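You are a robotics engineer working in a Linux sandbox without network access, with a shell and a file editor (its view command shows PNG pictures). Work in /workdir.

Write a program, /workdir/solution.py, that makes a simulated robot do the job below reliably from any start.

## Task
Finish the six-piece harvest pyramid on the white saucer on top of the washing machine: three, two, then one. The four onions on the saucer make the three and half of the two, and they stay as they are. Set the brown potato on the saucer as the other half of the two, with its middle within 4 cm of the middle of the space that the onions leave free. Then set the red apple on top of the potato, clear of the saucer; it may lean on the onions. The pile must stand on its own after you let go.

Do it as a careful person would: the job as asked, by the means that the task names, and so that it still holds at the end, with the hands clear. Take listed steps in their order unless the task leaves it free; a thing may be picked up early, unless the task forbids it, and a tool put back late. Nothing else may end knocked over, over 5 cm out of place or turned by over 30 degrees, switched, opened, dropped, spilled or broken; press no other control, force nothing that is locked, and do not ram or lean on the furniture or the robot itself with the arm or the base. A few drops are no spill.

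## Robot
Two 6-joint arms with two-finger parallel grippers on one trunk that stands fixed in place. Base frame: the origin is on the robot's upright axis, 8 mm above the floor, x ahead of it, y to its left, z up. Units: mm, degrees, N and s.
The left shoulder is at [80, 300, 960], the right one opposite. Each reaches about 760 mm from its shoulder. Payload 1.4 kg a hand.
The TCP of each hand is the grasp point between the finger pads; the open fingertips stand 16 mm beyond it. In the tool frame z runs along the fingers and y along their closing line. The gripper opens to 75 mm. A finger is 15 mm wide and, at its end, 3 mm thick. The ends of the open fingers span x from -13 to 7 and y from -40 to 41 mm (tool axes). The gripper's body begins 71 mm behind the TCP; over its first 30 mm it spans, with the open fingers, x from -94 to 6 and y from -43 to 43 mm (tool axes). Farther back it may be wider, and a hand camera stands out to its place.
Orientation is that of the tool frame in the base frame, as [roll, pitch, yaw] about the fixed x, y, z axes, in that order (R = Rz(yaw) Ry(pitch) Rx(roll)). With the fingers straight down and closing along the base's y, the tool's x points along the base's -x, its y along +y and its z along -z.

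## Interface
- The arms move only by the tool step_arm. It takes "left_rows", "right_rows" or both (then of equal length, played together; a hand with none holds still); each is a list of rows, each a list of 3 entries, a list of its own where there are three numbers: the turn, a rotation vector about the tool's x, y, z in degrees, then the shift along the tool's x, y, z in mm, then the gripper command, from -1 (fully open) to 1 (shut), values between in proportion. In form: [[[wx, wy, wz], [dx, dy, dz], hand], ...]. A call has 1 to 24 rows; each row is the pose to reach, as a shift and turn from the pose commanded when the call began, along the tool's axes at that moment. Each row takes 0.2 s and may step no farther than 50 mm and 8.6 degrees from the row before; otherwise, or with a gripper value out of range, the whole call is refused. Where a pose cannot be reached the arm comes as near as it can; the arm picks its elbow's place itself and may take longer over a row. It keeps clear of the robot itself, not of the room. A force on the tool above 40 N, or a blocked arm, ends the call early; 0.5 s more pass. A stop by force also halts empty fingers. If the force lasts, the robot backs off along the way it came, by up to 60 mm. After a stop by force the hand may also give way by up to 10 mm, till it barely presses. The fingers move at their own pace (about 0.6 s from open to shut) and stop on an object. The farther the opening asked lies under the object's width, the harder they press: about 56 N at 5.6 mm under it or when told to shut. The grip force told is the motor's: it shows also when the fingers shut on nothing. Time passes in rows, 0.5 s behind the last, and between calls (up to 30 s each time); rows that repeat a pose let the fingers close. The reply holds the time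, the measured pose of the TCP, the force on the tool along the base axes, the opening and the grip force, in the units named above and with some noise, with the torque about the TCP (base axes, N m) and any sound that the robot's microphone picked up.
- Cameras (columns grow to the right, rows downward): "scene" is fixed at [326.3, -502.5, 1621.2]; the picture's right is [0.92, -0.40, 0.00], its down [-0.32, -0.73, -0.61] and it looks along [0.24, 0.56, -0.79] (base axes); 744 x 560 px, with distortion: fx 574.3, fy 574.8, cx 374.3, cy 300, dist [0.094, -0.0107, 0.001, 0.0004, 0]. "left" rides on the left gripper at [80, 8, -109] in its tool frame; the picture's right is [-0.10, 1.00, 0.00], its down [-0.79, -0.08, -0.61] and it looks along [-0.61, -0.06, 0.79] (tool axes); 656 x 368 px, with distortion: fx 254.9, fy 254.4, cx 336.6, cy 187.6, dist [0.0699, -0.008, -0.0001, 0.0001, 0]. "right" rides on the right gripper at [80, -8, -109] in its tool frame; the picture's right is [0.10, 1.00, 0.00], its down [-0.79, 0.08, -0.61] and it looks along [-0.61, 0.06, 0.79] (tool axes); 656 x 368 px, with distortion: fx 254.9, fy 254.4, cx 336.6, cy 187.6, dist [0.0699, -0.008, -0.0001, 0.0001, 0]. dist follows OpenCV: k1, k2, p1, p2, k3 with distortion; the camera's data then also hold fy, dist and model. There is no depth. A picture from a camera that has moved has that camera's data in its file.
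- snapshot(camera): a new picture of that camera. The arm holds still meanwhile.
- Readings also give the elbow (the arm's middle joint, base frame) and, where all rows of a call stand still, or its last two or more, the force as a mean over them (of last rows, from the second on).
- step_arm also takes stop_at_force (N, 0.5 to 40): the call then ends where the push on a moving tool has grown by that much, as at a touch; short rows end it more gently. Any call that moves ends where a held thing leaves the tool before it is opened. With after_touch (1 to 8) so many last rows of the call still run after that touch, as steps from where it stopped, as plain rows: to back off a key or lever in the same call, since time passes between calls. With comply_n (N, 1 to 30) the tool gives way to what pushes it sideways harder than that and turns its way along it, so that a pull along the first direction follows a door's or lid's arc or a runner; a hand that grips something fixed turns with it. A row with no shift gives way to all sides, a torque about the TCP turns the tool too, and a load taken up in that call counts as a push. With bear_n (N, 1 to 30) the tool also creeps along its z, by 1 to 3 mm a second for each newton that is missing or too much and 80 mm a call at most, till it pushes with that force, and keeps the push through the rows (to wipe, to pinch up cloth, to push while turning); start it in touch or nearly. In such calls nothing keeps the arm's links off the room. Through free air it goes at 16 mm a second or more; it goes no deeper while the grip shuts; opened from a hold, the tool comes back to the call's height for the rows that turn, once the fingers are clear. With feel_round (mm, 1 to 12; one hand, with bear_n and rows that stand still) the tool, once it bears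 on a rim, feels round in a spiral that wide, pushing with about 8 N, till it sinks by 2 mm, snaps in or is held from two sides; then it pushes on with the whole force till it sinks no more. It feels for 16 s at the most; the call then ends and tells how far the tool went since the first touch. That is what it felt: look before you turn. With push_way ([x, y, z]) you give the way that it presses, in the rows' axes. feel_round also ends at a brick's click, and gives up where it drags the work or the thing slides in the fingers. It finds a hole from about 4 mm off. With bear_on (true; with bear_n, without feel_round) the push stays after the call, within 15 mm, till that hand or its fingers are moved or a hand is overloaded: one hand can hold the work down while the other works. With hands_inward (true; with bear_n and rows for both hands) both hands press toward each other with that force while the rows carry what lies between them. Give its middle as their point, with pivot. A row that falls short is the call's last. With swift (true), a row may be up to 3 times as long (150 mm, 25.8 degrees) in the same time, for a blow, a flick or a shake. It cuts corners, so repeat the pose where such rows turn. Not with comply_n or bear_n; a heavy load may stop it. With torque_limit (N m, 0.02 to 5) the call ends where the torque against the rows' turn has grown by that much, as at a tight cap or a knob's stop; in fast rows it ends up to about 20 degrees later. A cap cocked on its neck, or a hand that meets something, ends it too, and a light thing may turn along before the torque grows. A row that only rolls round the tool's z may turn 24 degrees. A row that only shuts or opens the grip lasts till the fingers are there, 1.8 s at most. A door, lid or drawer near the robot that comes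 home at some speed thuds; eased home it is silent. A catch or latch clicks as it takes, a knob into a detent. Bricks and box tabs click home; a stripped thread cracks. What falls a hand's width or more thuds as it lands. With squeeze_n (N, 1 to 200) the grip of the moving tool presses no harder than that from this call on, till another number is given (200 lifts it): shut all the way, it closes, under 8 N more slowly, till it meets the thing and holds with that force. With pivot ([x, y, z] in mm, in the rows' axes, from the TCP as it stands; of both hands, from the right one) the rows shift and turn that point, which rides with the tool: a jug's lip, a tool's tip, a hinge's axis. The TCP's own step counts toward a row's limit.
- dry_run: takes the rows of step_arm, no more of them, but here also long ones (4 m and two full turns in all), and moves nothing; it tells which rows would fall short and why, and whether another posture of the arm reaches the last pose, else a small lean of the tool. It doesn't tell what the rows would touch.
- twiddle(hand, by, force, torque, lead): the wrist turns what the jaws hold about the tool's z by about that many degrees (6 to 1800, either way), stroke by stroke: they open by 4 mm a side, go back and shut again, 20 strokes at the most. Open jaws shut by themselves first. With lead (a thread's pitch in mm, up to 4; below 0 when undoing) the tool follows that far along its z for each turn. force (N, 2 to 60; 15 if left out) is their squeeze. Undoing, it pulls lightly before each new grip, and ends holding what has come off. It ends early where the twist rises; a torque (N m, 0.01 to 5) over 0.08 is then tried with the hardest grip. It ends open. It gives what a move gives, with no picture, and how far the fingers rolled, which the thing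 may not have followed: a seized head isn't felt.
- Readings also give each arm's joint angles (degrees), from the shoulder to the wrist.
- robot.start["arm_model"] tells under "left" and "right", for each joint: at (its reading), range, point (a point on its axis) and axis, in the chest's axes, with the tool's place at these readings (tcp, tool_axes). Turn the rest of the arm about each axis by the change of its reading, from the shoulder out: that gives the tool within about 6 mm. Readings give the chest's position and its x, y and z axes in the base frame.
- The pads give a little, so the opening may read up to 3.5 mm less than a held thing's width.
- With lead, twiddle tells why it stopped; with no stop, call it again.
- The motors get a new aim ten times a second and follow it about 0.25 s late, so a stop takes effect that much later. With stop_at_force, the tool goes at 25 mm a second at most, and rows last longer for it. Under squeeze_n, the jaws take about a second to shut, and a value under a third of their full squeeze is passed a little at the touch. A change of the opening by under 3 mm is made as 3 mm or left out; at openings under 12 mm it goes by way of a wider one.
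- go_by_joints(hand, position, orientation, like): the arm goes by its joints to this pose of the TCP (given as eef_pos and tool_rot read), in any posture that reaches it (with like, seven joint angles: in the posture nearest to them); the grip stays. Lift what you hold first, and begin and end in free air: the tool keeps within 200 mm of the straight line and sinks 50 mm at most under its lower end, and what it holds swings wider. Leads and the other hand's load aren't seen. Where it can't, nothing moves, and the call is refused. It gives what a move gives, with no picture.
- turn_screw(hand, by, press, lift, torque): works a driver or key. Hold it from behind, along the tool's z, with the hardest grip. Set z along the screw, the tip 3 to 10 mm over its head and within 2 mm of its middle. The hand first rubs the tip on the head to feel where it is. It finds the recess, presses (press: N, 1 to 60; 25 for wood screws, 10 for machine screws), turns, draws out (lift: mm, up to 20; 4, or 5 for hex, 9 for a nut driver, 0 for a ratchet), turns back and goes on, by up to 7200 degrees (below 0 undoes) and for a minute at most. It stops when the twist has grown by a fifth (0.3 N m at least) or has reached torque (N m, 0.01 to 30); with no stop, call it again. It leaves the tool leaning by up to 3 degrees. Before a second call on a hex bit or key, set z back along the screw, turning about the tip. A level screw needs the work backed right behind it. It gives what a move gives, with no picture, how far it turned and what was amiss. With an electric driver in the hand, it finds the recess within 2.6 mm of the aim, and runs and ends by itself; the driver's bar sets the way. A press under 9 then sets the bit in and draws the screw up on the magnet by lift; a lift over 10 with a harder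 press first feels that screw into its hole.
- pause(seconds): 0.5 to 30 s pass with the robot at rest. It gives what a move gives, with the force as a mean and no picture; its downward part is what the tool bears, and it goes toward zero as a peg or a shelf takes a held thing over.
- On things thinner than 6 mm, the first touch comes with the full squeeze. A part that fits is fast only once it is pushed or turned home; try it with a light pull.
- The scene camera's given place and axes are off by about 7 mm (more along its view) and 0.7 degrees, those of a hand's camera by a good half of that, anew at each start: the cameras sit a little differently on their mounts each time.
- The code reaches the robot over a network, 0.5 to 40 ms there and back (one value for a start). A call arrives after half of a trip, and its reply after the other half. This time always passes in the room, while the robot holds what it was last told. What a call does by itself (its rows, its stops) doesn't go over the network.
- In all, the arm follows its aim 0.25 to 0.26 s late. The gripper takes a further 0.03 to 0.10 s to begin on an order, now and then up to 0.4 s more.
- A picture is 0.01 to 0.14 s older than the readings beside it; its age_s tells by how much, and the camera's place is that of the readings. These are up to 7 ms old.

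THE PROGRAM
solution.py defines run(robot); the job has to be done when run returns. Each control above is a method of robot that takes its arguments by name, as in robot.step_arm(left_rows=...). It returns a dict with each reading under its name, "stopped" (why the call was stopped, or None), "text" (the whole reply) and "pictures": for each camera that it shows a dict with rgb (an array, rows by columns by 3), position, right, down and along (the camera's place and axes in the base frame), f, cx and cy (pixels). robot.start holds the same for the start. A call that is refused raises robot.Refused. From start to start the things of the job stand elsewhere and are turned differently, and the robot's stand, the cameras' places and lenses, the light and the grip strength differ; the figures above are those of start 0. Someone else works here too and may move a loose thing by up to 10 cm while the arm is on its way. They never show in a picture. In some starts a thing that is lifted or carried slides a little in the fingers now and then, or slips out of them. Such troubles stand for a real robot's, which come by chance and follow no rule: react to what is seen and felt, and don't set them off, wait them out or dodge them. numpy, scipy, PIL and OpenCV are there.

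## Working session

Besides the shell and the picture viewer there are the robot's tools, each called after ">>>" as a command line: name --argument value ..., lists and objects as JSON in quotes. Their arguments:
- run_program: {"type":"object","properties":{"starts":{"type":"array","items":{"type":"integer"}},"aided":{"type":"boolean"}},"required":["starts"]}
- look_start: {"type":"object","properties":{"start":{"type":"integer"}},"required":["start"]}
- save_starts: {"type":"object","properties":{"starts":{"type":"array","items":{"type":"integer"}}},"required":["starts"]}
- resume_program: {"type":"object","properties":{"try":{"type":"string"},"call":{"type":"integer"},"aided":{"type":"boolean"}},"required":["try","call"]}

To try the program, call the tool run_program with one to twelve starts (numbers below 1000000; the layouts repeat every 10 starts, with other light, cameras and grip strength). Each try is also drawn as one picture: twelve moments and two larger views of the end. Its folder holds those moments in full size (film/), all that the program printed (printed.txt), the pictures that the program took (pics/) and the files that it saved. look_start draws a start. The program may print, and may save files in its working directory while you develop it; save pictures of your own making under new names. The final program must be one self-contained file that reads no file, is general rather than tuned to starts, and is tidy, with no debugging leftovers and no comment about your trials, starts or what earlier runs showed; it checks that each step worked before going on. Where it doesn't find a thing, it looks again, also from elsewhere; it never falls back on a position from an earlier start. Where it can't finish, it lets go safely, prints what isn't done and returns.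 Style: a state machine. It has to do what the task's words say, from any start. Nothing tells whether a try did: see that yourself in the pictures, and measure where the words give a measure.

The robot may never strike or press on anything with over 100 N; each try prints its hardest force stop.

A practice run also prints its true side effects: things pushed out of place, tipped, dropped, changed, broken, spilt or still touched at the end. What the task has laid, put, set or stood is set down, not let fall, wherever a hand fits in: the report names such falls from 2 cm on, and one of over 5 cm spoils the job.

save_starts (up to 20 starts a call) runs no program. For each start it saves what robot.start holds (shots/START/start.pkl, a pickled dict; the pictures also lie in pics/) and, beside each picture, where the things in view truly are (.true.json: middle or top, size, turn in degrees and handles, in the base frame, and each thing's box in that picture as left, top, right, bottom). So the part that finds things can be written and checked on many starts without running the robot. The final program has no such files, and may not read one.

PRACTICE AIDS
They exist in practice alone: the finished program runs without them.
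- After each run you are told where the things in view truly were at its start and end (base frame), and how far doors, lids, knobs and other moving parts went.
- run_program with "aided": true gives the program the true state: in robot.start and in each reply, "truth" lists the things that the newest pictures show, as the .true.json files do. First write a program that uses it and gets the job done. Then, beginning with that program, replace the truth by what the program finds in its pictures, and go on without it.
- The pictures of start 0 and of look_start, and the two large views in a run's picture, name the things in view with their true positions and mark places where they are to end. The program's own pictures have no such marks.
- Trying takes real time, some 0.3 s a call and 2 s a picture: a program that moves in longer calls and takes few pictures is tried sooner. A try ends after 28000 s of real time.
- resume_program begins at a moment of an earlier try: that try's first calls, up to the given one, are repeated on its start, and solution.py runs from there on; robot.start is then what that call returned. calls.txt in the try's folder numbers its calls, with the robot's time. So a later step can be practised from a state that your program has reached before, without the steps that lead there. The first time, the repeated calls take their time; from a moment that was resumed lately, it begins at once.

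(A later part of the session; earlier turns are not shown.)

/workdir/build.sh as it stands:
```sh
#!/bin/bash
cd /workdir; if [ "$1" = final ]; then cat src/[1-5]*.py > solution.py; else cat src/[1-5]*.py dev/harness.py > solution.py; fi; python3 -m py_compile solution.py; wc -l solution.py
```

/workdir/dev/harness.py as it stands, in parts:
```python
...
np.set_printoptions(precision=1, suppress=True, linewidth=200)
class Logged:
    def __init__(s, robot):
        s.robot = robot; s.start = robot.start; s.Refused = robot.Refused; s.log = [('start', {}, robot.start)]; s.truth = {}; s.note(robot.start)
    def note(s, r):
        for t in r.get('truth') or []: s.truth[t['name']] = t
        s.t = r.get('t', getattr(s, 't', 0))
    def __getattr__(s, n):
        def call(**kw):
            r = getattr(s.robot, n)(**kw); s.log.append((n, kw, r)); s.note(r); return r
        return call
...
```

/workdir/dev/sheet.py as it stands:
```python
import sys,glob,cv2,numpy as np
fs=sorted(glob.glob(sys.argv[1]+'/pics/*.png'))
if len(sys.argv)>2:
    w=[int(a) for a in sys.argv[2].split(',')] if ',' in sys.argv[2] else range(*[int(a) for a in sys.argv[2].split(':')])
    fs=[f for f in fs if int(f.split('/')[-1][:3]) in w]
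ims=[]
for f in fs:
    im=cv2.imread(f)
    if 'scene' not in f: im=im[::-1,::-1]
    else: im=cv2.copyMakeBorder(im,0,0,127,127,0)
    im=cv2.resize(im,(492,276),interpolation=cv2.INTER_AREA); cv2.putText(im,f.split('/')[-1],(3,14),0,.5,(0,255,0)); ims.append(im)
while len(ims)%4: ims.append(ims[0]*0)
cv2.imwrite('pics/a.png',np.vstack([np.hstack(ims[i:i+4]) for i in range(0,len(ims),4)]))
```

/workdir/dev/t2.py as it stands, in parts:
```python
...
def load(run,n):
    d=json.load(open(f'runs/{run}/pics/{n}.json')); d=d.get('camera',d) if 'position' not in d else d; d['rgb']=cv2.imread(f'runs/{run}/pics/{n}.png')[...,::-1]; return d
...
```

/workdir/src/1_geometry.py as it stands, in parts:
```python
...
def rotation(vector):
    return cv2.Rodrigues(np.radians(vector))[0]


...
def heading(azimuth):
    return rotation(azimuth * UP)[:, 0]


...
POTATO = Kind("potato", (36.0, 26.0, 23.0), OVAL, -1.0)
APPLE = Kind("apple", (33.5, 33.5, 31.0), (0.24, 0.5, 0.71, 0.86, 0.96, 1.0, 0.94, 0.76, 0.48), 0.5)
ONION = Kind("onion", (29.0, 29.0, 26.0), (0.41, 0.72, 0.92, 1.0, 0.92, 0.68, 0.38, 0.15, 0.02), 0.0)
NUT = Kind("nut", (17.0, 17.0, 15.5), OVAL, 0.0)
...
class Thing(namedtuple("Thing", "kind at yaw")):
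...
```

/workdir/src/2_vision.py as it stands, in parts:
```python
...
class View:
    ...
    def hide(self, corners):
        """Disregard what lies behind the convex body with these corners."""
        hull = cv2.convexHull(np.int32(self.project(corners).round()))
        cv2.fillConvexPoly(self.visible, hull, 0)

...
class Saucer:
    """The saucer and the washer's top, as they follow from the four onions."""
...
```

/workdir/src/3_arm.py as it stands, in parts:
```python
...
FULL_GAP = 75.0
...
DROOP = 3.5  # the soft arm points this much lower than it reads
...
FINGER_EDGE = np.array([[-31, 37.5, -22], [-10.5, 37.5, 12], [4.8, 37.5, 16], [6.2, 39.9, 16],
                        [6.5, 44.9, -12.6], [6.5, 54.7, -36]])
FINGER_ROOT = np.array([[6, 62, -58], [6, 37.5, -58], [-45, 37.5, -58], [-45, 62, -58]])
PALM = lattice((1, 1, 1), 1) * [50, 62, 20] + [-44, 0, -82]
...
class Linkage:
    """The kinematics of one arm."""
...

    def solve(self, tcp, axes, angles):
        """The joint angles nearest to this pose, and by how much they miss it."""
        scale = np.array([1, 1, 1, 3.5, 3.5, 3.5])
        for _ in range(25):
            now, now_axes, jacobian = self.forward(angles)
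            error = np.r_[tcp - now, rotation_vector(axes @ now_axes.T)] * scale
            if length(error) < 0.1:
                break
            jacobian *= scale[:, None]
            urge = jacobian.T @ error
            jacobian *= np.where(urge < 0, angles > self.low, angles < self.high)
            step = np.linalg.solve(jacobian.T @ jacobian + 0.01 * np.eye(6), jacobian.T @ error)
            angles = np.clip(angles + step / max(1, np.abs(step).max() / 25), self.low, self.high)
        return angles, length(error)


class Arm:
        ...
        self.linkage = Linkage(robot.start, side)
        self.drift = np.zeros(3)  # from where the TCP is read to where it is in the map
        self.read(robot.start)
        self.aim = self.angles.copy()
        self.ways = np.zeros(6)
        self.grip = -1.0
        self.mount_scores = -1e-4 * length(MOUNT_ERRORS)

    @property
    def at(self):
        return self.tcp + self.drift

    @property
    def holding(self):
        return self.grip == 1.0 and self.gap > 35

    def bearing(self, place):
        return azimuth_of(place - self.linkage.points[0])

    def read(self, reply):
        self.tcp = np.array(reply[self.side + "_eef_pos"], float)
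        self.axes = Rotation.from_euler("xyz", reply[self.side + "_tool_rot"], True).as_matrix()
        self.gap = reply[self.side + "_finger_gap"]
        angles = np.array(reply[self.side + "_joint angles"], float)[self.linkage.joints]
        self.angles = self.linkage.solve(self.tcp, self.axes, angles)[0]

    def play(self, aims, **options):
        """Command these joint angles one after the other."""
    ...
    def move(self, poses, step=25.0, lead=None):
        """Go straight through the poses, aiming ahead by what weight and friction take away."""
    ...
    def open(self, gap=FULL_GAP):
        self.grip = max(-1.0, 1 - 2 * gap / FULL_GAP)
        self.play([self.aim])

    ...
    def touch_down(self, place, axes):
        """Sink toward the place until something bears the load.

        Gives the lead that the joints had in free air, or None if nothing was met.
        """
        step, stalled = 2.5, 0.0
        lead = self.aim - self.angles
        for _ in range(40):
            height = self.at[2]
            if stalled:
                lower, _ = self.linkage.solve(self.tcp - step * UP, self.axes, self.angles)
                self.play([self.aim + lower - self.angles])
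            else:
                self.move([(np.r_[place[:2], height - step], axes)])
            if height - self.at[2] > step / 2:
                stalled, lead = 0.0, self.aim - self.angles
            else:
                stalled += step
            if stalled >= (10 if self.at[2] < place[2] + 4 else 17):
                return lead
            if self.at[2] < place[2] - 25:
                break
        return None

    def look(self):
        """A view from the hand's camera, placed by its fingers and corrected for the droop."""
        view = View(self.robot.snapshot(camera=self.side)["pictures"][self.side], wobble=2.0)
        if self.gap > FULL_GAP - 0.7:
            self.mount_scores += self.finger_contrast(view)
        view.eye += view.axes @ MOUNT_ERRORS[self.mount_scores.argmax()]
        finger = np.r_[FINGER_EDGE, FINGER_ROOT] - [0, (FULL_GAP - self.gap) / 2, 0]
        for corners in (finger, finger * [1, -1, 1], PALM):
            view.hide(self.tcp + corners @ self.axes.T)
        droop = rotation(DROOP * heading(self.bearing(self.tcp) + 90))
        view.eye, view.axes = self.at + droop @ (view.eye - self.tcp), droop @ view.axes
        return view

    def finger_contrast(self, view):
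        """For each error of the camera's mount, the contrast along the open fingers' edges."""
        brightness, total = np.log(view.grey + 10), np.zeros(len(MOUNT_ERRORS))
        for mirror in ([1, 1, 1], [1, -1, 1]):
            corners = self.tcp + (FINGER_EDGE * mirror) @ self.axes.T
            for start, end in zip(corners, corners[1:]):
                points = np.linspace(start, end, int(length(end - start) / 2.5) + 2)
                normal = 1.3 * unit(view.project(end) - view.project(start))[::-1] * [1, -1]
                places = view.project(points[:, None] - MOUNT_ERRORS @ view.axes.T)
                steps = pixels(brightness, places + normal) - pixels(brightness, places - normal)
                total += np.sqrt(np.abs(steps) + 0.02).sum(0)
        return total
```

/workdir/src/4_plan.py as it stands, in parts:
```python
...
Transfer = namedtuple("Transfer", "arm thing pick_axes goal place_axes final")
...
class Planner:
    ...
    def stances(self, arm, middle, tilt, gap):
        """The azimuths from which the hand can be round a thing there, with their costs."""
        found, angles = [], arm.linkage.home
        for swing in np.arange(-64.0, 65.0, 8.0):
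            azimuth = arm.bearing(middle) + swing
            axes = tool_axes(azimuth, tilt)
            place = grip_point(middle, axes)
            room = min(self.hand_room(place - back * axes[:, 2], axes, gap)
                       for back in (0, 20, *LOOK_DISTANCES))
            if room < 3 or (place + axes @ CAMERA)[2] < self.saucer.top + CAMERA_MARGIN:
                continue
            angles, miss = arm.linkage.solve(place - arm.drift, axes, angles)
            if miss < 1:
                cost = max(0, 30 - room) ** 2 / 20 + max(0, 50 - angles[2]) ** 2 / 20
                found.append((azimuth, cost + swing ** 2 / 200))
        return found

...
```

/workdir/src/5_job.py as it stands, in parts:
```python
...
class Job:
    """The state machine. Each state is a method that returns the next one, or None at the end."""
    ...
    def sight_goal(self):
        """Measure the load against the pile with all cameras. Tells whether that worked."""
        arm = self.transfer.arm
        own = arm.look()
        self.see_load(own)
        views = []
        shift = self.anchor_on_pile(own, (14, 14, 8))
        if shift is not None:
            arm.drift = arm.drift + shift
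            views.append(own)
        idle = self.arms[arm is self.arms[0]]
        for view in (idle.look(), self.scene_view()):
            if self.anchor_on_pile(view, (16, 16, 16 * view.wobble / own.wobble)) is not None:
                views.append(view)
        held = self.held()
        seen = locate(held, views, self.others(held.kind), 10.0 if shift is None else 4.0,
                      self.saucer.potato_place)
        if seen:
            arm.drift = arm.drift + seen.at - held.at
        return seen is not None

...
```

```bash
cd /workdir; cut -c1-230 runs/010_start23/out.txt; echo; cut -c1-230 runs/010_start20/out.txt | head -24
```

```text
[9 t8] survey 3 saucer [520.1  25.6 876.4] apple [  13.1 -194.5   29.9] y-0 potato [-13.5 150.4  21.7] y141  TRUE p [-14. 152.  23.] y-48 t0 a [  15. -197.   31.] y4 t0 [-0.8 -6.8 -3. ] [3.8 0.8 1.5]
[9 t8] plan left potato tilt 40 az -40 -> -22 [470.   60.8 899.4] True
[14 t15] approach drift [ -2.6 -10.7  19.2] load [0. 0. 0.] gap 75.0 q3 113  TRUE p [-14. 152.  23.] y-48 t0 a [  15. -197.   31.] y4 t0
[18 t20] grasp drift [ -2.6 -10.7  19.2] load [-0.5  0.3  4.5] gap 51.0 q3 108  TRUE p [-16. 150.  23.] y-49 t0 a [  15. -197.   31.] y4 t0
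[20 t24] carry drift [ -2.6 -10.7  19.2] load [-0.5  0.3  4.5] gap 51.0 q3 113  TRUE p [-106.   51.   99.] y-32 t3 a [  15. -197.   31.] y4 t0
[24 t24]   sight True [-100.6   48.5  106.9] ERR [ 6.4 -2.5  6.9] drift [ -2.7 -17.   23.1] load [-1.  -0.3  4.5]
[28 t27]   sight True [-53.6  34.8  59.8] ERR [ 6.4 -3.2  2.8] drift [ -5.8 -16.   18.5] load [-3.6 -1.5  6. ]
[37 t34]   touch True [ 4.  -1.7  2.6]
[40 t34]   sight False [-44.9  32.7  53.3] ERR [ 7.1 -4.3  1.3] drift [ -5.8 -16.   18.5] load [-4.4 -1.9  7.2]
Setback: the potato came down beside its place
[41 t36] lower drift [ -5.8 -16.   18.5] load [-4.4 -1.9  7.2] gap 51.0 q3 105  TRUE p [-54.  38.  69.] y-32 t2 a [  15. -197.   31.] y4 t0
[45 t38]   sight True [-99.1  57.3 106.9] ERR [ 7.9 -3.7  6.9] drift [ -4.7 -15.8  23.7] load [-3.8 -1.2  7.4]
[49 t40]   sight True [-53.   33.4  61.4] ERR [ 8.  -3.6  2.4] drift [ -6.2 -15.8  19. ] load [-5.2 -1.8  8.5]
[57 t47]   touch True [ 3.9 -3.2  2.2]
[60 t47]   sight False [-45.6  31.7  53.6] ERR [ 7.4 -6.3  1.6] drift [ -6.2 -15.8  19. ] load [-5.7 -1.9  8.7]
Setback: the potato came down beside its place
[61 t49] lower drift [ -6.2 -15.8  19. ] load [-5.7 -1.9  8.7] gap 51.0 q3 104  TRUE p [-53.  38.  75.] y-32 t2 a [  15. -197.   31.] y4 t0
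[65 t50]   sight True [-99.4  57.3 106.5] ERR [ 7.6 -3.7  6.5] drift [ -5.2 -15.8  24.3] load [-4.5 -0.7  8.3]
[69 t53]   sight True [-52.1  36.   59.4] ERR [ 7.9 -3.   2.4] drift [ -7.1 -15.   19.2] load [-5.6 -1.8  8.6]
[78 t60]   touch True [ 3.7 -3.8  2.3]
[81 t60]   sight False [-46.4  31.2  53.4] ERR [ 6.6 -4.8  1.4] drift [ -7.1 -15.   19.2] load [-5.4 -2.   8.8]
Setback: the potato came down beside its place
[82 t62] lower drift [ -7.1 -15.   19.2] load [-5.4 -2.   8.8] gap 51.0 q3 104  TRUE p [-54.  36.  72.] y-32 t3 a [  14. -197.   31.] y4 t0
[86 t64]   sight True [-98.1  56.5 106.5] ERR [ 8.9 -3.5  6.5] drift [ -5.  -15.4  23.7] load [-4.8 -1.1  8.2]
[90 t66]   sight True [-53.   35.9  60.4] ERR [ 9.  -3.1  2.4] drift [ -6.8 -15.4  19.1] load [-5.5 -1.8  9. ]
[100 t74]   touch True [ 4.7 -3.5  1.7]
[103 t74]   sight False [-44.9  31.5  53.3] ERR [ 8.1 -5.5  1.3] drift [ -6.8 -15.4  19.1] load [-6.  -1.8  9.1]
Setback: the potato came down beside its place
[104 t76] lower drift [ -6.8 -15.4  19.1] load [-6.  -1.8  9.1] gap 51.0 q3 104  TRUE p [-54.  38.  72.] y-32 t2 a [  14. -197.   31.] y4 t0
[108 t78]   sight True [-99.2  58.3 107.1] ERR [ 8.8 -3.7  7.1] drift [ -5.3 -15.8  24.3] load [-4.6 -1.2  8.2]
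[112 t80]   sight False [-50.8  35.9  64.5] ERR [10.2 -4.1  7.5] drift [ -5.3 -15.8  24.3] load [-5.7 -2.1  8.8]
Setback: the pile is not where it was
[114 t85] carry drift [ -5.3 -15.8  24.3] load [-5.7 -2.1  8.8] gap 51.0 q3 107  TRUE p [-20. 161.  36.] y-49 t2 a [  14. -197.   31.] y4 t0
[132 t98]   touch True [11.1 -2.1  7.3]
[132 t98] lower drift [ -5.3 -15.8  24.3] load [-5.7 -2.1  8.8] gap 51.0 q3 110  TRUE p [ -9. 158.  24.] y-49 t2 a [  14. -197.   31.] y4 t0
[135 t101] release drift [ -5.3 -15.8  24.3] load [-5.7 -2.1  8.8] gap 75.0 q3 114  TRUE p [ -9. 158.  23.] y-49 t0 a [  14. -197.   31.] y4 t0
[139 t104] survey 3 saucer [520.   25.4 876.3] apple [  13.3 -194.7   30. ] y0 potato [ -7.4 156.7  21.7] y140  TRUE p [ -9. 158.  23.] y-49 t0 a [  14. -197.   31.] y4 t0 [-0.8 -6.8 -3. ] [3.8 0.8 1.5]
[139 t104] plan left potato tilt 40 az -39 -> -22 [470.   60.6 899.3] True
[144 t111] approach drift [-4.2 -9.5 19. ] load [-5.7 -2.1  8.8] gap 75.0 q3 110  TRUE p [ -9. 158.  23.] y-49 t0 a [  14. -197.   31.] y4 t0
[150 t117] grasp drift [-4.2 -9.5 19. ] load [ 1.2 -0.6  3.1] gap 50.6 q3 106  TRUE p [-10. 156.  23.] y-51 t0 a [  14. -197.   31.] y4 t0
[152 t121] carry drift [-4.2 -9.5 19. ] load [ 1.2 -0.6  3.1] gap 49.9 q3 113  TRUE p [-109.   53.   99.] y-38 t1 a [  14. -197.   31.] y4 t0
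[156 t122]   sight True [-98.3  48.5 104.8] ERR [ 8.7 -2.5  5.8] drift [ -3.2 -15.9  22.1] load [ 0.5 -0.4  4. ]
[160 t124]   sight True [-51.4  33.1  60.2] ERR [ 8.6 -2.9  2.2] drift [ -6.3 -16.   17.9] load [-1.2 -1.2  5.5]
[171 t133]   touch True [ 5.1 -1.7  2.1]
[174 t133]   sight False [-43.9  32.8  53. ] ERR [ 9.1 -3.2  1. ] drift [ -6.3 -16.   17.9] load [-1.8 -1.5  6.5]
Setback: the potato came down beside its place
[175 t135] lower drift [ -6.3 -16.   17.9] load [-1.8 -1.5  6.5] gap 49.9 q3 102  TRUE p [-52.  35.  74.] y-38 t1 a [  14. -197.   31.] y4 t0
[179 t137]   sight True [-99.9  56.5 108. ] ERR [ 9.1 -3.5  7. ] drift [ -5.4 -16.2  23.4] load [-1.2 -0.5  6. ]
[183 t139]   sight True [-53.3  35.   59.4] ERR [ 8.7 -3.   1.4] drift [ -6.9 -15.7  18.1] load [-2.4 -1.3  6.9]
[192 t146]   touch True [ 4.8 -1.   1.9]
[195 t146]   sight False [-45.3  33.9  52.9] ERR [ 8.7 -3.1  0.9] drift [ -6.9 -15.7  18.1] load [-2.3 -1.6  7. ]
Setback: the potato came down beside its place
[196 t148] lower drift [ -6.9 -15.7  18.1] load [-2.3 -1.6  7. ] gap 50.1 q3 102  TRUE p [-56.  38.  73.] y-38 t1 a [  14. -197.   31.] y4 t0
[200 t150]   sight True [-98.5  54.9 102.6] ERR [ 9.5 -5.1  6.6] drift [ -5.3 -15.5  22.9] load [-0.9 -1.8  9.1]
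[205 t153]   sight True [-55.8  34.1  63.8] ERR [ 3.2 -2.9  2.8] drift [-13.1 -14.8  19.1] load [-0.8 -1.7  9.4]
[215 t161]   touch True [ 6.3 -1.8  2.4]
[218 t161]   sight True [-47.6  33.4  54.2] ERR [-0.6 -2.6  2.2] drift [-16.7 -14.9  19.5] load [-0.6 -1.7  9. ]
[218 t161] lower drift [-16.7 -14.9  19.5] load [-0.6 -1.7  9. ] gap 49.9 q3 106  TRUE p [-47.  36.  52.] y-38 t3 a [  14. -197.   31.] y4 t0
[221 t166] release drift [-16.7 -14.9  19.5] load [-0.6 -1.7  9. ] gap 75.0 q3 111  TRUE p [-46.  36.  51.] y-38 t0 a [  14. -197.   31.] y4 t0
[225 t169] survey 3 saucer [520.1  25.2 876.1] apple [  12.8 -194.9   30.2] y-0 potato [-44.4  34.6  51.5] y146  TRUE p [-46.  36.  51.] y-38 t0 a [  14. -197.   31.] y4 t0 [-0.8 -6.8 -3. ] [3.8 0.8 1.5]
[225 t169] plan right apple tilt 40 az 15 -> 41 [475.7  59.8 953.7] True
[230 t176] approach drift [-4.  -0.5  8.5] load [-0.6 -1.7  9. ] gap 75.0 q3 106  TRUE p [-46.  36.  51.] y-38 t0 a [  14. -197.   31.] y4 t0
[234 t181] grasp drift [-4.  -0.5  8.5] load [-0.6 -1.6  6.5] gap 64.0 q3 101  TRUE p [-46.  36.  51.] y-38 t0 a [  15. -199.   31.] y3 t0
[236 t185] carry drift [-4.  -0.5  8.5] load [-0.6 -1.6  6.5] gap 64.0 q3 77  TRUE p [-46.  36.  51.] y-38 t0 a [-74.  10. 132.] y28 t1
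[240 t186]   sight True [-22.6 -23.1  80.6] ERR [ 4.4  2.9 -0.4] drift [-0.9 -0.5  5.4] load [-0.5 -1.5  6.4]
[244 t188]   sight True [-0.5 -3.4 64.4] ERR [ 3.5  1.6 -3.6] drift [-0.2 -3.5  2.1] load [-0.5 -1.3  6.9]
[252 t195]   touch True [ 3.7  5.2 -3.3]
[255 t195]   sight True [ 2.9  5.  50.8] ERR [ 2.9  1.  -3.2] drift [-1.  -4.5  1.6] load [-1.  -0.8  6.9]
[255 t195] lower drift [-1.  -4.5  1.6] load [-1.  -0.8  6.9] gap 64.0 q3 71  TRUE p [-46.  36.  51.] y-38 t0 a [-46.  40. 105.] y28 t1
[258 t200] release drift [-1.  -4.5  1.6] load [-1.  -0.8  6.9] gap 75.0 q3 76  TRUE p [-46.  36.  51.] y-38 t0 a [-46.  40. 105.] y28 t0
[262 t204] survey 3 saucer [520.6  24.8 876. ] apple [-41.8  51.4 103.4] y0 potato [-45.   35.4  51.6] y160  TRUE p [-46.  36.  51.] y-38 t0 a [-46.  40. 105.] y28 t0 [-0.8 -6.  -3. ] [3.8 0.8 1.5]
The pyramid stands, and the hands are clear.

[9 t8] survey 3 saucer [687.6  74.3 885.3] apple [  66.8 -229.    29. ] y0 potato [-166.4  166.5   23.1] y156 nut [124.1 164.3  16. ] y0  TRUE p [-170.  168.   23.] y-22 t0 a [  70. -233.   31.] y121 t0 [ 1.5  0.  -7.5] [3.8 1.5 3
[9 t8] plan left potato tilt 40 az -15 -> -18 [638.2 110.5 908.3] True
[14 t16] approach drift [ 2.  24.7  0.7] load [0. 0. 0.] gap 75.0 q3 111  TRUE p [-170.  168.   23.] y-22 t0 a [  70. -233.   31.] y121 t0
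[18 t20] grasp drift [ 2.  24.7  0.7] load [ 5.5 -2.1  4.2] gap 51.2 q3 107  TRUE p [-170.  168.   23.] y-22 t0 a [  70. -233.   31.] y121 t0
[20 t24] carry drift [ 2.  24.7  0.7] load [ 5.5 -2.1  4.2] gap 51.2 q3 62  TRUE p [-106.   58.  101.] y-25 t0 a [  70. -233.   31.] y121 t0
[24 t25]   sight True [-103.2   56.5   99.9] ERR [ 1.8 -2.5  0.9] drift [ 0.5 26.7  0.2] load [ 6.3 -3.   4.4]
[28 t28]   sight True [-58.6  39.4  62. ] ERR [-0.6 -1.6  2. ] drift [-9.  27.5 -7.9] load [ 5.  -2.9  0.7]
Setback: a move ended early (row 1 steps farther than a row can; nothing moved)
[29 t30] recover drift [-9.  27.5 -7.9] load [ 5.  -2.9  0.7] gap 51.2 q3 27  TRUE p [-52.  37.  57.] y-25 t1 a [  70. -233.   31.] y121 t0
[31 t32] carry drift [-9.  27.5 -7.9] load [ 5.  -2.9  0.7] gap 51.2 q3 53  TRUE p [-94.  54. 100.] y-25 t1 a [  70. -233.   31.] y121 t0
[36 t34]   sight True [-91.9  52.  100.7] ERR [ 0.1 -3.   0.7] drift [ 0.9 27.4 -1.2] load [ 7.  -2.9  2.7]
[40 t37]   sight True [-60.3  36.9  63.8] ERR [-0.3 -1.1  1.8] drift [-8.7 26.8 -6.8] load [ 5.8 -2.4  0.6]
Setback: a move ended early (row 1 steps farther than a row can; nothing moved)
[40 t37] recover drift [-8.7 26.8 -6.8] load [ 5.8 -2.4  0.6] gap 51.2 q3 27  TRUE p [-60.  38.  62.] y-25 t1 a [  70. -233.   31.] y121 t0
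[42 t40] carry drift [-8.7 26.8 -6.8] load [ 5.8 -2.4  0.6] gap 51.0 q3 51  TRUE p [-88.  50. 120.] y-25 t6 a [  70. -233.   31.] y121 t0
[46 t41]   sight True [-95.8  52.9 102.4] ERR [-0.8 -2.1  0.4] drift [ 1.  25.5 -0.7] load [ 7.5 -2.9  0.9]
[50 t43]   sight True [-56.9  39.9  65.4] ERR [-1.9 -1.1  1.4] drift [-7.6 26.4 -6.6] load [ 7.8 -3.4 -0.6]
Setback: a move ended early (row 1 steps farther than a row can; nothing moved)
[50 t43] recover drift [-7.6 26.4 -6.6] load [ 7.8 -3.4 -0.6] gap 51.0 q3 27  TRUE p [-55.  41.  64.] y-25 t4 a [  70. -233.   31.] y121 t0
[52 t47] carry drift [-7.6 26.4 -6.6] load [ 7.8 -3.4 -0.6] gap 51.0 q3 51  TRUE p [-91.  53. 105.] y-26 t4 a [  70. -233.   31.] y121 t0
[56 t47]   sight True [-93.1  53.8 101.2] ERR [-1.1 -2.2  1.2] drift [ 1.1 25.4 -2.3] load [ 8.3 -3.1  0.1]
[63 t53]   sight True [-62.6  40.5  55.2] ERR [0.4 0.5 2.2] drift [-8.  26.4 -9.2] load [ 4.9 -1.9 -3.3]
Setback: a move ended early (row 1 steps farther than a row can; nothing moved)
[64 t55] recover drift [-8.  26.4 -9.2] load [ 4.9 -1.9 -3.3] gap 50.4 q3 28  TRUE p [-55.  36.  52.] y-30 t2 a [  70. -233.   31.] y121 t0
```

View /workdir/runs/010_start23/film.png

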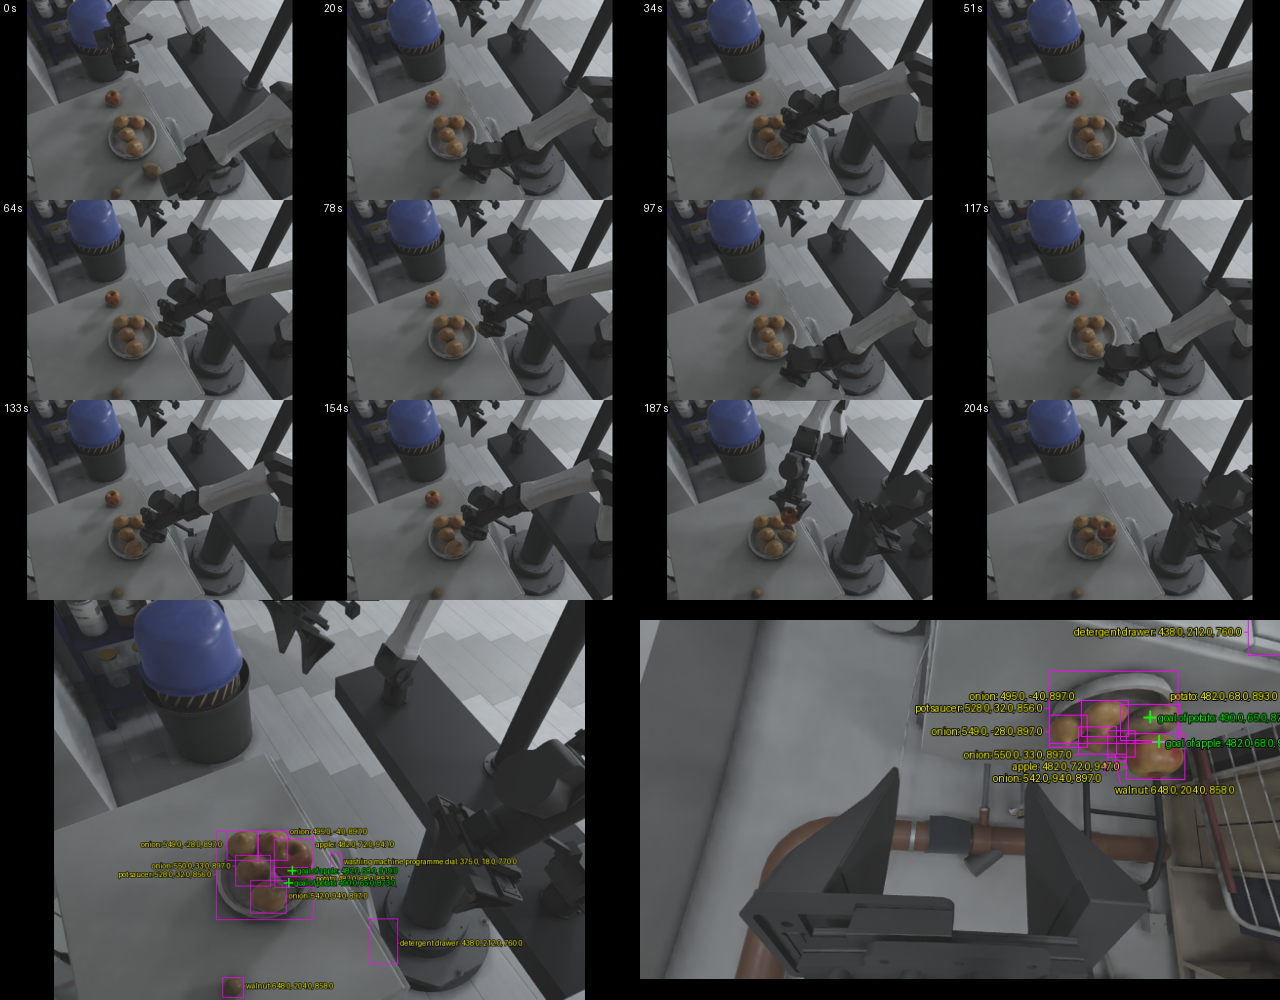

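```bash
cd /workdir && cat > dev/lib.py <<'E'
import pickle,json,time,sys,glob
exec(''.join(open(f).read() for f in sorted(glob.glob('/workdir/src/[1-5]*.py'))))
np.set_printoptions(precision=1,suppress=True,linewidth=200)
KINDS={k.name:k for k in (APPLE,POTATO,ONION,NUT)}
class Replay:
    Refused=KeyError
    def __init__(s,log,i): s.log=log; s.start=log[0][2]; s.i=i
    def snapshot(s,camera):
        for j in range(s.i,len(s.log)):
            if s.log[j][0]=='snapshot' and s.log[j][1]['camera']==camera: return s.log[j][2]
    def step_arm(s,**k): raise RuntimeError('move')
def restore(log,mark):
    name,i,d=mark; d=pickle.loads(d); j=Job(Replay(log,i)); T=lambda t:Thing(KINDS[t[0]],t[1],t[2])
    if d['onions']: j.saucer=Saucer([T(t) for t in d['onions']])
    j.things={KINDS[t[0]]:T(t) for t in d['things']}; j.load=d['load']
    for a,v in zip(j.arms,d['arms']): vars(a).update(v)
    t=d['transfer']
    if t: j.transfer=Transfer(j.arms[t[0]=='right'],T(t[1]),*t[2:])
    j.truth=d['truth']; return j
def loadrun(r): return pickle.load(open(f'/workdir/runs/{r}/log.pkl' if '/' not in r else r+'/log.pkl','rb'))
E
cat > dev/t4.py <<'E'
exec(open('dev/lib.py').read())
log,marks=loadrun(sys.argv[1]); side=sys.argv[2]; L=Linkage(log[0][2],side); L.low[2]=10
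for i in range(int(sys.argv[3]),int(sys.argv[4])):
    n,kw,r=log[i]
    if n!='step_arm': continue
    p=np.array(r[side+'_eef_pos']); R=Rotation.from_euler('xyz',r[side+'_tool_rot'],True).as_matrix(); q=np.array(r[side+'_joint angles'])[L.joints]
    if 'p0' in dir(): print(i,'cmd',R@kw[side+'_rows'][-1][1],'went',p-p0,'dq',q-q0,'F',r[side+'_contact_force'],'T',r[side+'_wrist_torque'],[t['centre'] for t in r.get('truth',[]) if t['name']==sys.argv[5]])
    p0=p;q0=q
E
python3 dev/t4.py 010_start23 right 241 256 apple; python3 dev/t4.py 010_start23 left 114 134 potato; python3 dev/sheet.py runs/010_start23 7,8,9,12,14,18,22,23,24,26,27,28,38,238,239,240,242,243,244,253,254,255,260,261
```

```text
245 cmd [1.  2.7 1.4] went [1.  3.6 1.3] dq [ 0.4  1.1 -2.1  1.3  0.5  0. ] F [-6.0, -6.3, -4.2] T [0.03, -0.03, 0.07] [[478.0, 67.0, 962.0]]
246 cmd [-0.8 -0.4 -6.6] went [ 0.   0.8 -2.6] dq [ 0.  -0.1  0.8 -0.9  0.   0.3] F [6.9, 4.9, 1.6] T [-0.08, 0.1, 0.01] [[478.0, 68.0, 959.0]]
247 cmd [-1.3 -0.1 -2.5] went [-1.9 -0.8 -4.9] dq [ 0.1  0.   0.8 -0.3  0.   0. ] F [0.9, 0.3, 0.5] T [-0.09, 0.03, 0.06] [[477.0, 67.0, 954.0]]
248 cmd [ 3.2 -2.4 -2.5] went [ 1.9 -0.9 -5.7] dq [-0.3  0.   1.4 -1.6 -0.4  0. ] F [1.6, 1.9, 1.2] T [-0.1, 0.04, -0.02] [[477.0, 68.0, 949.0]]
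249 cmd [-1.7  2.  -2.5] went [-0.4  3.1 -1.1] dq [ 0.3  0.   0.6 -1.1  0.3  0.2] F [7.3, 5.9, 2.4] T [-0.06, 0.09, 0.1] [[478.0, 69.0, 947.0]]
250 cmd [-0.  -0.  -2.5] went [ 1.   0.9 -0.2] dq [ 0.   0.   0.2 -0.6  0.   0. ] F [4.2, 2.8, 1.8] T [-0.02, 0.07, 0.08] [[479.0, 70.0, 947.0]]
251 cmd [-0.  -0.  -2.5] went [ 1.3  0.3 -0.4] dq [ 0.  -0.1  0.4 -0.8  0.   0. ] F [4.6, 3.6, 2.1] T [-0.04, 0.06, 0.05] [[480.0, 71.0, 947.0]]
252 cmd [-0.  -0.  -2.5] went [ 1.3  1.7 -0.1] dq [ 0.   0.   0.3 -0.8  0.   0. ] F [5.2, 4.4, 2.8] T [-0.06, 0.08, 0.06] [[482.0, 72.0, 947.0]]
115 cmd [-2.7 -1.1 -5.6] went [ 2.8 -2.2 -0.1] dq [-0.1  0.1  0.7 -2.  -1.1 -0.3] F [1.5, -1.5, 0.3] T [0.05, 0.07, 0.04] [[511.0, 191.0, 879.0]]
116 cmd [-6.6 -0.2 -3.4] went [-6.3  0.6 -5.6] dq [0.1 0.  0.8 0.5 0.3 0. ] F [-0.1, -0.9, -0.8] T [0.02, -0.03, -0.01] [[504.0, 192.0, 873.0]]
117 cmd [ 8.3 -0.5  8.9] went [0.4 0.3 0.3] dq [ 0.   0.  -0.1  0.   0.1  0.3] F [-3.6, 0.0, -2.6] T [0.0, -0.02, 0.01] [[505.0, 193.0, 873.0]]
118 cmd [ 5.4 -1.4  5.3] went [ 6.4 -0.1  4.1] dq [-0.1  0.  -0.4 -1.  -0.1 -0.4] F [-5.4, 0.4, -2.3] T [0.04, -0.03, 0.08] [[511.0, 192.0, 877.0]]
119 cmd [-12.1   2.1  -8.9] went [-6.   0.8 -4.3] dq [ 0.  -0.1  0.6  0.8  0.2  0.1] F [5.4, 0.1, -2.0] T [-0.02, -0.04, 0.02] [[505.0, 193.0, 873.0]]
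120 cmd [ 4.9 -2.3 -0.7] went [ 2.8 -2.4  0.8] dq [ 0.2  0.   0.3 -1.5  0.   0.3] F [0.9, 0.9, 0.8] T [0.06, 0.1, -0.01] [[508.0, 192.0, 874.0]]
121 cmd [-0.   0.  -2.5] went [ 0.8  0.3 -0.4] dq [ 0.   0.1  0.3 -0.6  0.   0. ] F [0.0, -0.4, 1.4] T [0.08, 0.08, -0.06] [[509.0, 192.0, 874.0]]
122 cmd [-0.   0.  -2.5] went [ 0.   0.7 -1.4] dq [-0.1  0.   0.2 -0.5  0.   0. ] F [0.4, 0.1, 0.5] T [0.06, 0.06, 0.01] [[509.0, 192.0, 873.0]]
123 cmd [1.2 0.5 1.1] went [-2.6  0.2 -4.4] dq [-0.1  0.7 -0.4  1.2 -0.4 -0.2] F [-7.8, -0.2, -1.4] T [0.08, -0.08, 0.1] [[506.0, 192.0, 868.0]]
124 cmd [-0.7  1.9 -6.3] went [ 3.4  0.8 -0.8] dq [ 0.1  0.3  0.  -0.9  0.5 -0.2] F [3.7, 0.7, 0.3] T [-0.04, 0.15, 0.0] [[510.0, 193.0, 867.0]]
125 cmd [-0.   0.  -2.5] went [ 0.3 -1.  -1.5] dq [ 0.1  0.2  0.1 -0.5  0.   0. ] F [-0.3, 0.0, 0.9] T [0.01, 0.11, -0.01] [[510.0, 193.0, 866.0]]
126 cmd [-2.4  1.6 -2.3] went [ 0.7  1.  -0.2] dq [-0.2  0.   0.2 -0.5 -0.1  0.4] F [-3.4, 0.1, 0.3] T [0.07, -0.07, 0.06] [[511.0, 192.0, 865.0]]
127 cmd [-0.   0.  -2.5] went [ 0.4 -0.2 -0.1] dq [ 0.   0.   0.1 -0.2  0.   0. ] F [0.7, -0.6, 2.0] T [0.05, 0.06, 0.03] [[511.0, 192.0, 865.0]]
128 cmd [-0.   0.  -2.5] went [ 0.9 -0.3 -0.3] dq [ 0.   0.1  0.2 -0.5 -0.1  0. ] F [-0.9, -0.1, 2.8] T [0.06, 0.09, 0.03] [[512.0, 192.0, 865.0]]
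129 cmd [-0.   0.  -2.5] went [ 1.4 -0.2 -0.3] dq [ 0.   0.1  0.1 -0.9 -0.1  0. ] F [-0.4, -0.3, 2.5] T [0.09, 0.04, 0.04] [[514.0, 191.0, 865.0]]
130 cmd [ 0.   0.  -2.5] went [ 2.2 -0.5 -0.1] dq [-0.1  0.1  0.  -0.5 -0.1  0. ] F [-1.9, 0.6, 4.0] T [0.09, 0.05, 0.03] [[515.0, 191.0, 866.0]]
131 cmd [ 0.   0.  -2.5] went [ 1.5 -0.4  0. ] dq [ 0.   0.2  0.1 -0.7 -0.1  0.1] F [-0.3, 0.0, 4.9] T [0.04, 0.08, 0.02] [[517.0, 190.0, 866.0]]
132 cmd [ 0.  -0.  -2.5] went [ 1.6 -0.9 -0.4] dq [ 0.   0.1  0.3 -1.  -0.2  0. ] F [1.6, -0.5, 4.0] T [0.03, 0.07, 0.01] [[519.0, 190.0, 866.0]]
133 cmd [0. 0. 0.] went [-1.7  0.3 -6.2] dq [ 0.   0.7  0.   0.1  0.  -0.1] F [1.0, -0.7, 2.0] T [0.0, -0.01, 0.01] [[519.0, 190.0, 865.0]]
```

View /workdir/pics/a.png

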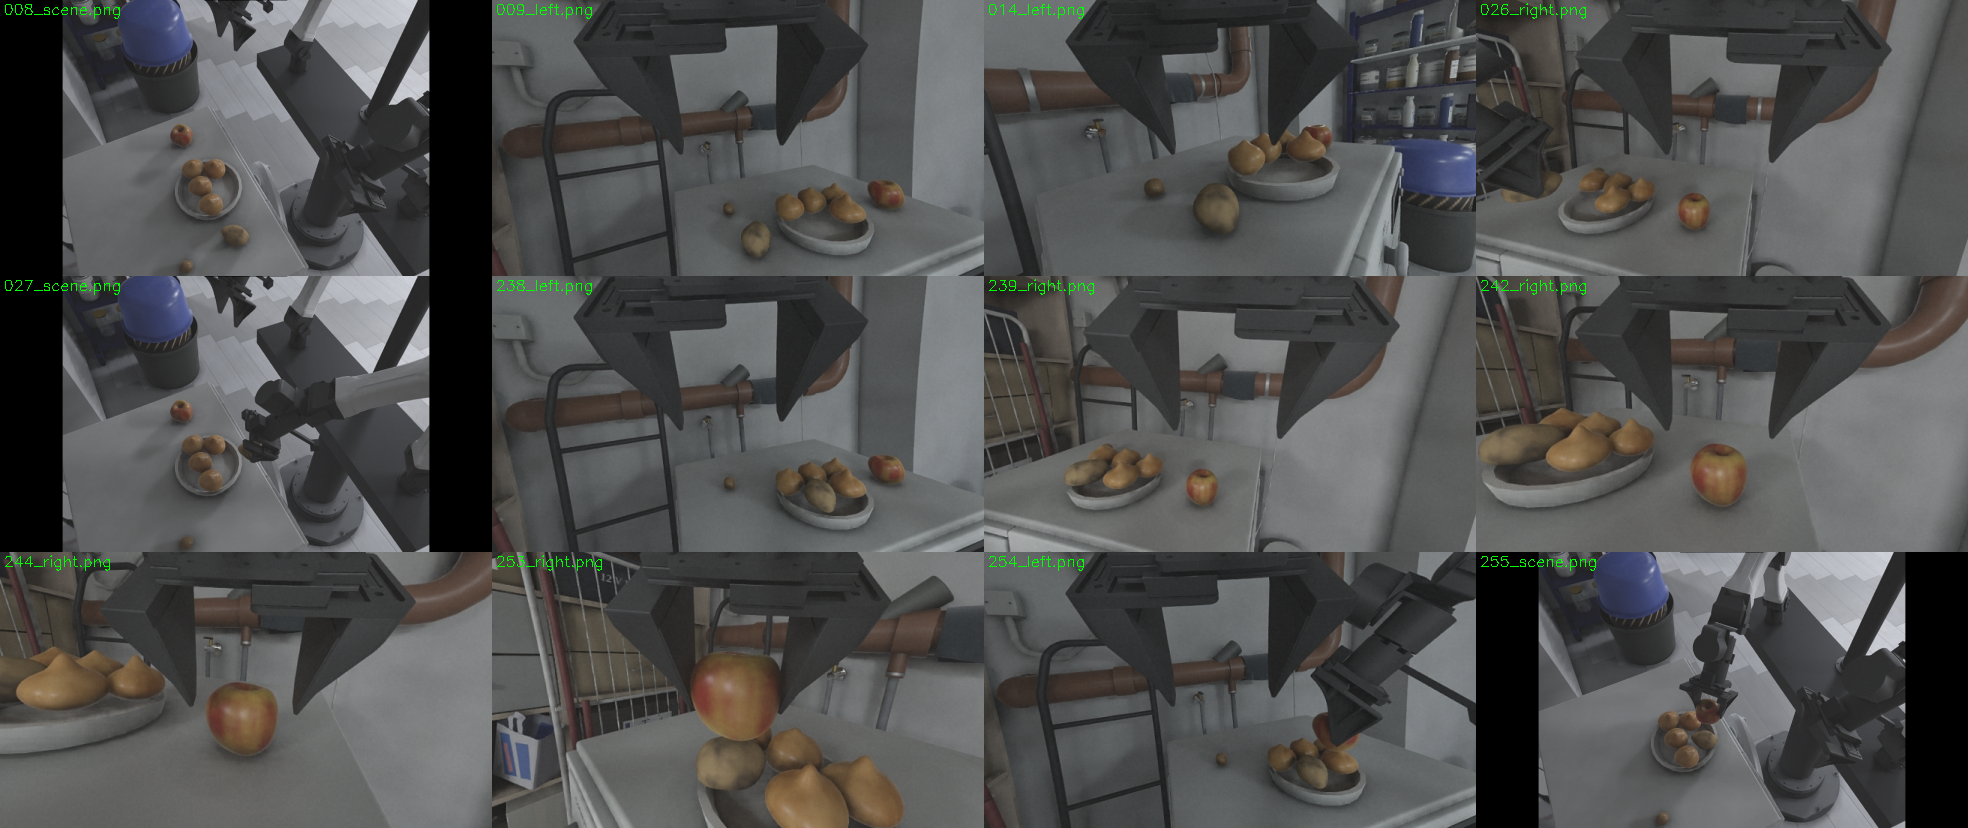

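```bash
cd /workdir && cat > dev/ed.py <<'E'
def sub(f,*pairs):
    import glob
    f=glob.glob(f'/workdir/src/{f}_*.py')[0] if isinstance(f,int) else f
    s=open(f).read()
    for a,b in zip(pairs[::2],pairs[1::2]):
        if isinstance(a,tuple):
            assert s.count(a[0])==1,(a[0],s.count(a[0])); i=s.index(a[0]); j=s.index(a[1],i+1) if a[1] else len(s); s=s[:i]+b+s[j:]
        else:
            assert s.count(a)==1,(a,s.count(a)); s=s.replace(a,b)
    open(f,'w').write(s)
E
python3 - <<'E'
exec(open('/workdir/dev/ed.py').read())
sub(3,'def solve(self, tcp, axes, angles):','def solve(self, tcp, axes, angles, slack=0.0):',
'        scale = np.array([1, 1, 1, 3.5, 3.5, 3.5])\n','        low, high = self.low - slack, self.high + slack\n        scale = np.array([1, 1, 1, 3.5, 3.5, 3.5])\n',
'angles > self.low, angles < self.high','angles > low, angles < high','25), self.low, self.high)','25), low, high)',
'self.linkage.solve(self.tcp, self.axes, angles)[0]','self.linkage.solve(self.tcp, self.axes, angles, slack=11.0)[0]',
('            if stalled:\n','            if height - self'),'''            below = np.r_[place[:2], height - step]
            if stalled:
                lower, _ = self.linkage.solve(below - self.drift, self.axes, self.angles, slack=5.0)
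                self.play([self.aim + lower - self.angles])
            else:
                self.move([(below, axes)])
''')
sub(4,'max(0, 50 - angles[2]) ** 2 / 20','max(0, 68 - angles[2]) ** 2 / 30')
sub(3,('        finger = np.r_[FINGER_EDGE','        droop = '),'''        self.hide_hand(view, self.tcp, self.axes)
''',
('        droop = ','    def finger_contrast'),'''        view.eye, view.axes = self.at + self.droop @ (view.eye - self.tcp), self.droop @ view.axes
        return view

    def hide_hand(self, view, place, axes):
        finger = np.r_[FINGER_EDGE, FINGER_ROOT] - [0, (FULL_GAP - self.gap) / 2, 0]
        for corners in (finger, finger * [1, -1, 1], PALM):
            view.hide(place + corners @ axes.T)

''',
'    @property\n    def holding','''    @property
    def droop(self):
        return rotation(DROOP * heading(self.bearing(self.tcp) + 90))

    @property
    def holding''')
sub(5,'''is not None:
                views.append(view)''','''is not None:
                arm.hide_hand(view, arm.at, arm.droop @ arm.axes)
                views.append(view)''','        return seen is not None','        return seen is not None or shift is not None')
sub('/workdir/dev/harness.py',"class Logged:","MOST_VISITS = 7\nclass Logged:")
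E
./build.sh; python3 dev/t3.py | head -24 | cut -c1-110
```

```text
964 solution.py
0 left potato tilt 46 askew -4 az -18 sw -8 q3 117 room 119 az -20 sw -0 q3 61 room 9  0.8s
0 right apple tilt 60  az 10 sw -0 q3 37 room 81 az 32 sw 0 q3 108 room 62 [526.4  -5.8 873. ] 5.4s
0 left apple tilt 55  az -33 sw 0 q3 101 room 39 az -20 sw -0 q3 71 room 25  1.5s
1 left potato tilt 55 askew -9 az -17 sw -16 q3 108 room 137 az -18 sw 0 q3 63 room 9  0.8s
1 right apple tilt 51  az 13 sw -0 q3 69 room 98 az 32 sw -0 q3 82 room 62 [567.4  11.2 881. ] 5.8s
1 left apple tilt 60  az -30 sw 0 q3 98 room 40 az -18 sw 0 q3 64 room 26  1.7s
2 left potato tilt 55 askew -21 az -54 sw -48 q3 59 room 63 az -20 sw 8 q3 92 room 9  0.8s
2 right apple tilt 55  az 6 sw 0 q3 70 room 79 az 33 sw 0 q3 74 room 25  1.2s
3 left potato tilt 40 askew -2 az -46 sw -32 q3 101 room 27 az -21 sw 8 q3 101 room 10  0.4s
3 right apple tilt 40  az 16 sw 0 q3 97 room 57 az 41 sw 0 q3 64 room 24  0.8s
4 left potato tilt 46 askew 8 az 37 sw 40 q3 69 room 35 az -19 sw 0 q3 77 room 10  0.7s
4 right apple tilt 60  az 14 sw 0 q3 33 room 58 az 33 sw 0 q3 113 room 68 [511. -12. 873.] 4.7s
4 left apple tilt 46  az -35 sw 0 q3 92 room 36 az -19 sw 0 q3 69 room 25  1.3s
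5 left potato tilt 51 askew 0 az -1 sw 8 q3 80 room 80 az -20 sw 8 q3 69 room 9  0.8s
5 right apple tilt 55  az 2 sw 0 q3 95 room 109 az 30 sw 0 q3 64 room 25  1.3s
6 left potato tilt 40 askew -1 az 13 sw 24 q3 84 room 54 az -27 sw 8 q3 93 room 9  0.6s
6 right apple tilt 40  az 3 sw 0 q3 136 room 135 az 37 sw 0 q3 82 room 24  0.8s
7 left potato tilt 55 askew 32 az 30 sw 48 q3 50 room 61 az -36 sw 8 q3 79 room 7  0.9s
7 right apple tilt 40  az -3 sw -0 q3 67 room 32 az 22 sw 0 q3 93 room 24  0.7s
8 left potato tilt 55 askew -14 az 4 sw -0 q3 31 room 84 az -15 sw 0 q3 64 room 8  0.9s
8 right apple tilt 60  az 14 sw 0 q3 52 room 94 az 31 sw 0 q3 88 room 70 [587.  13. 876.] 5.6s
8 left apple tilt 60  az -29 sw 0 q3 92 room 37 az -15 sw 0 q3 66 room 26  1.5s
9 left potato tilt 40 askew 14 az 52 sw 64 q3 102 room 51 az -26 sw 0 q3 96 room 9  0.5s
9 left apple tilt 46  az -45 sw 0 q3 65 room 31 az -26 sw 0 q3 96 room 25  0.8s
```

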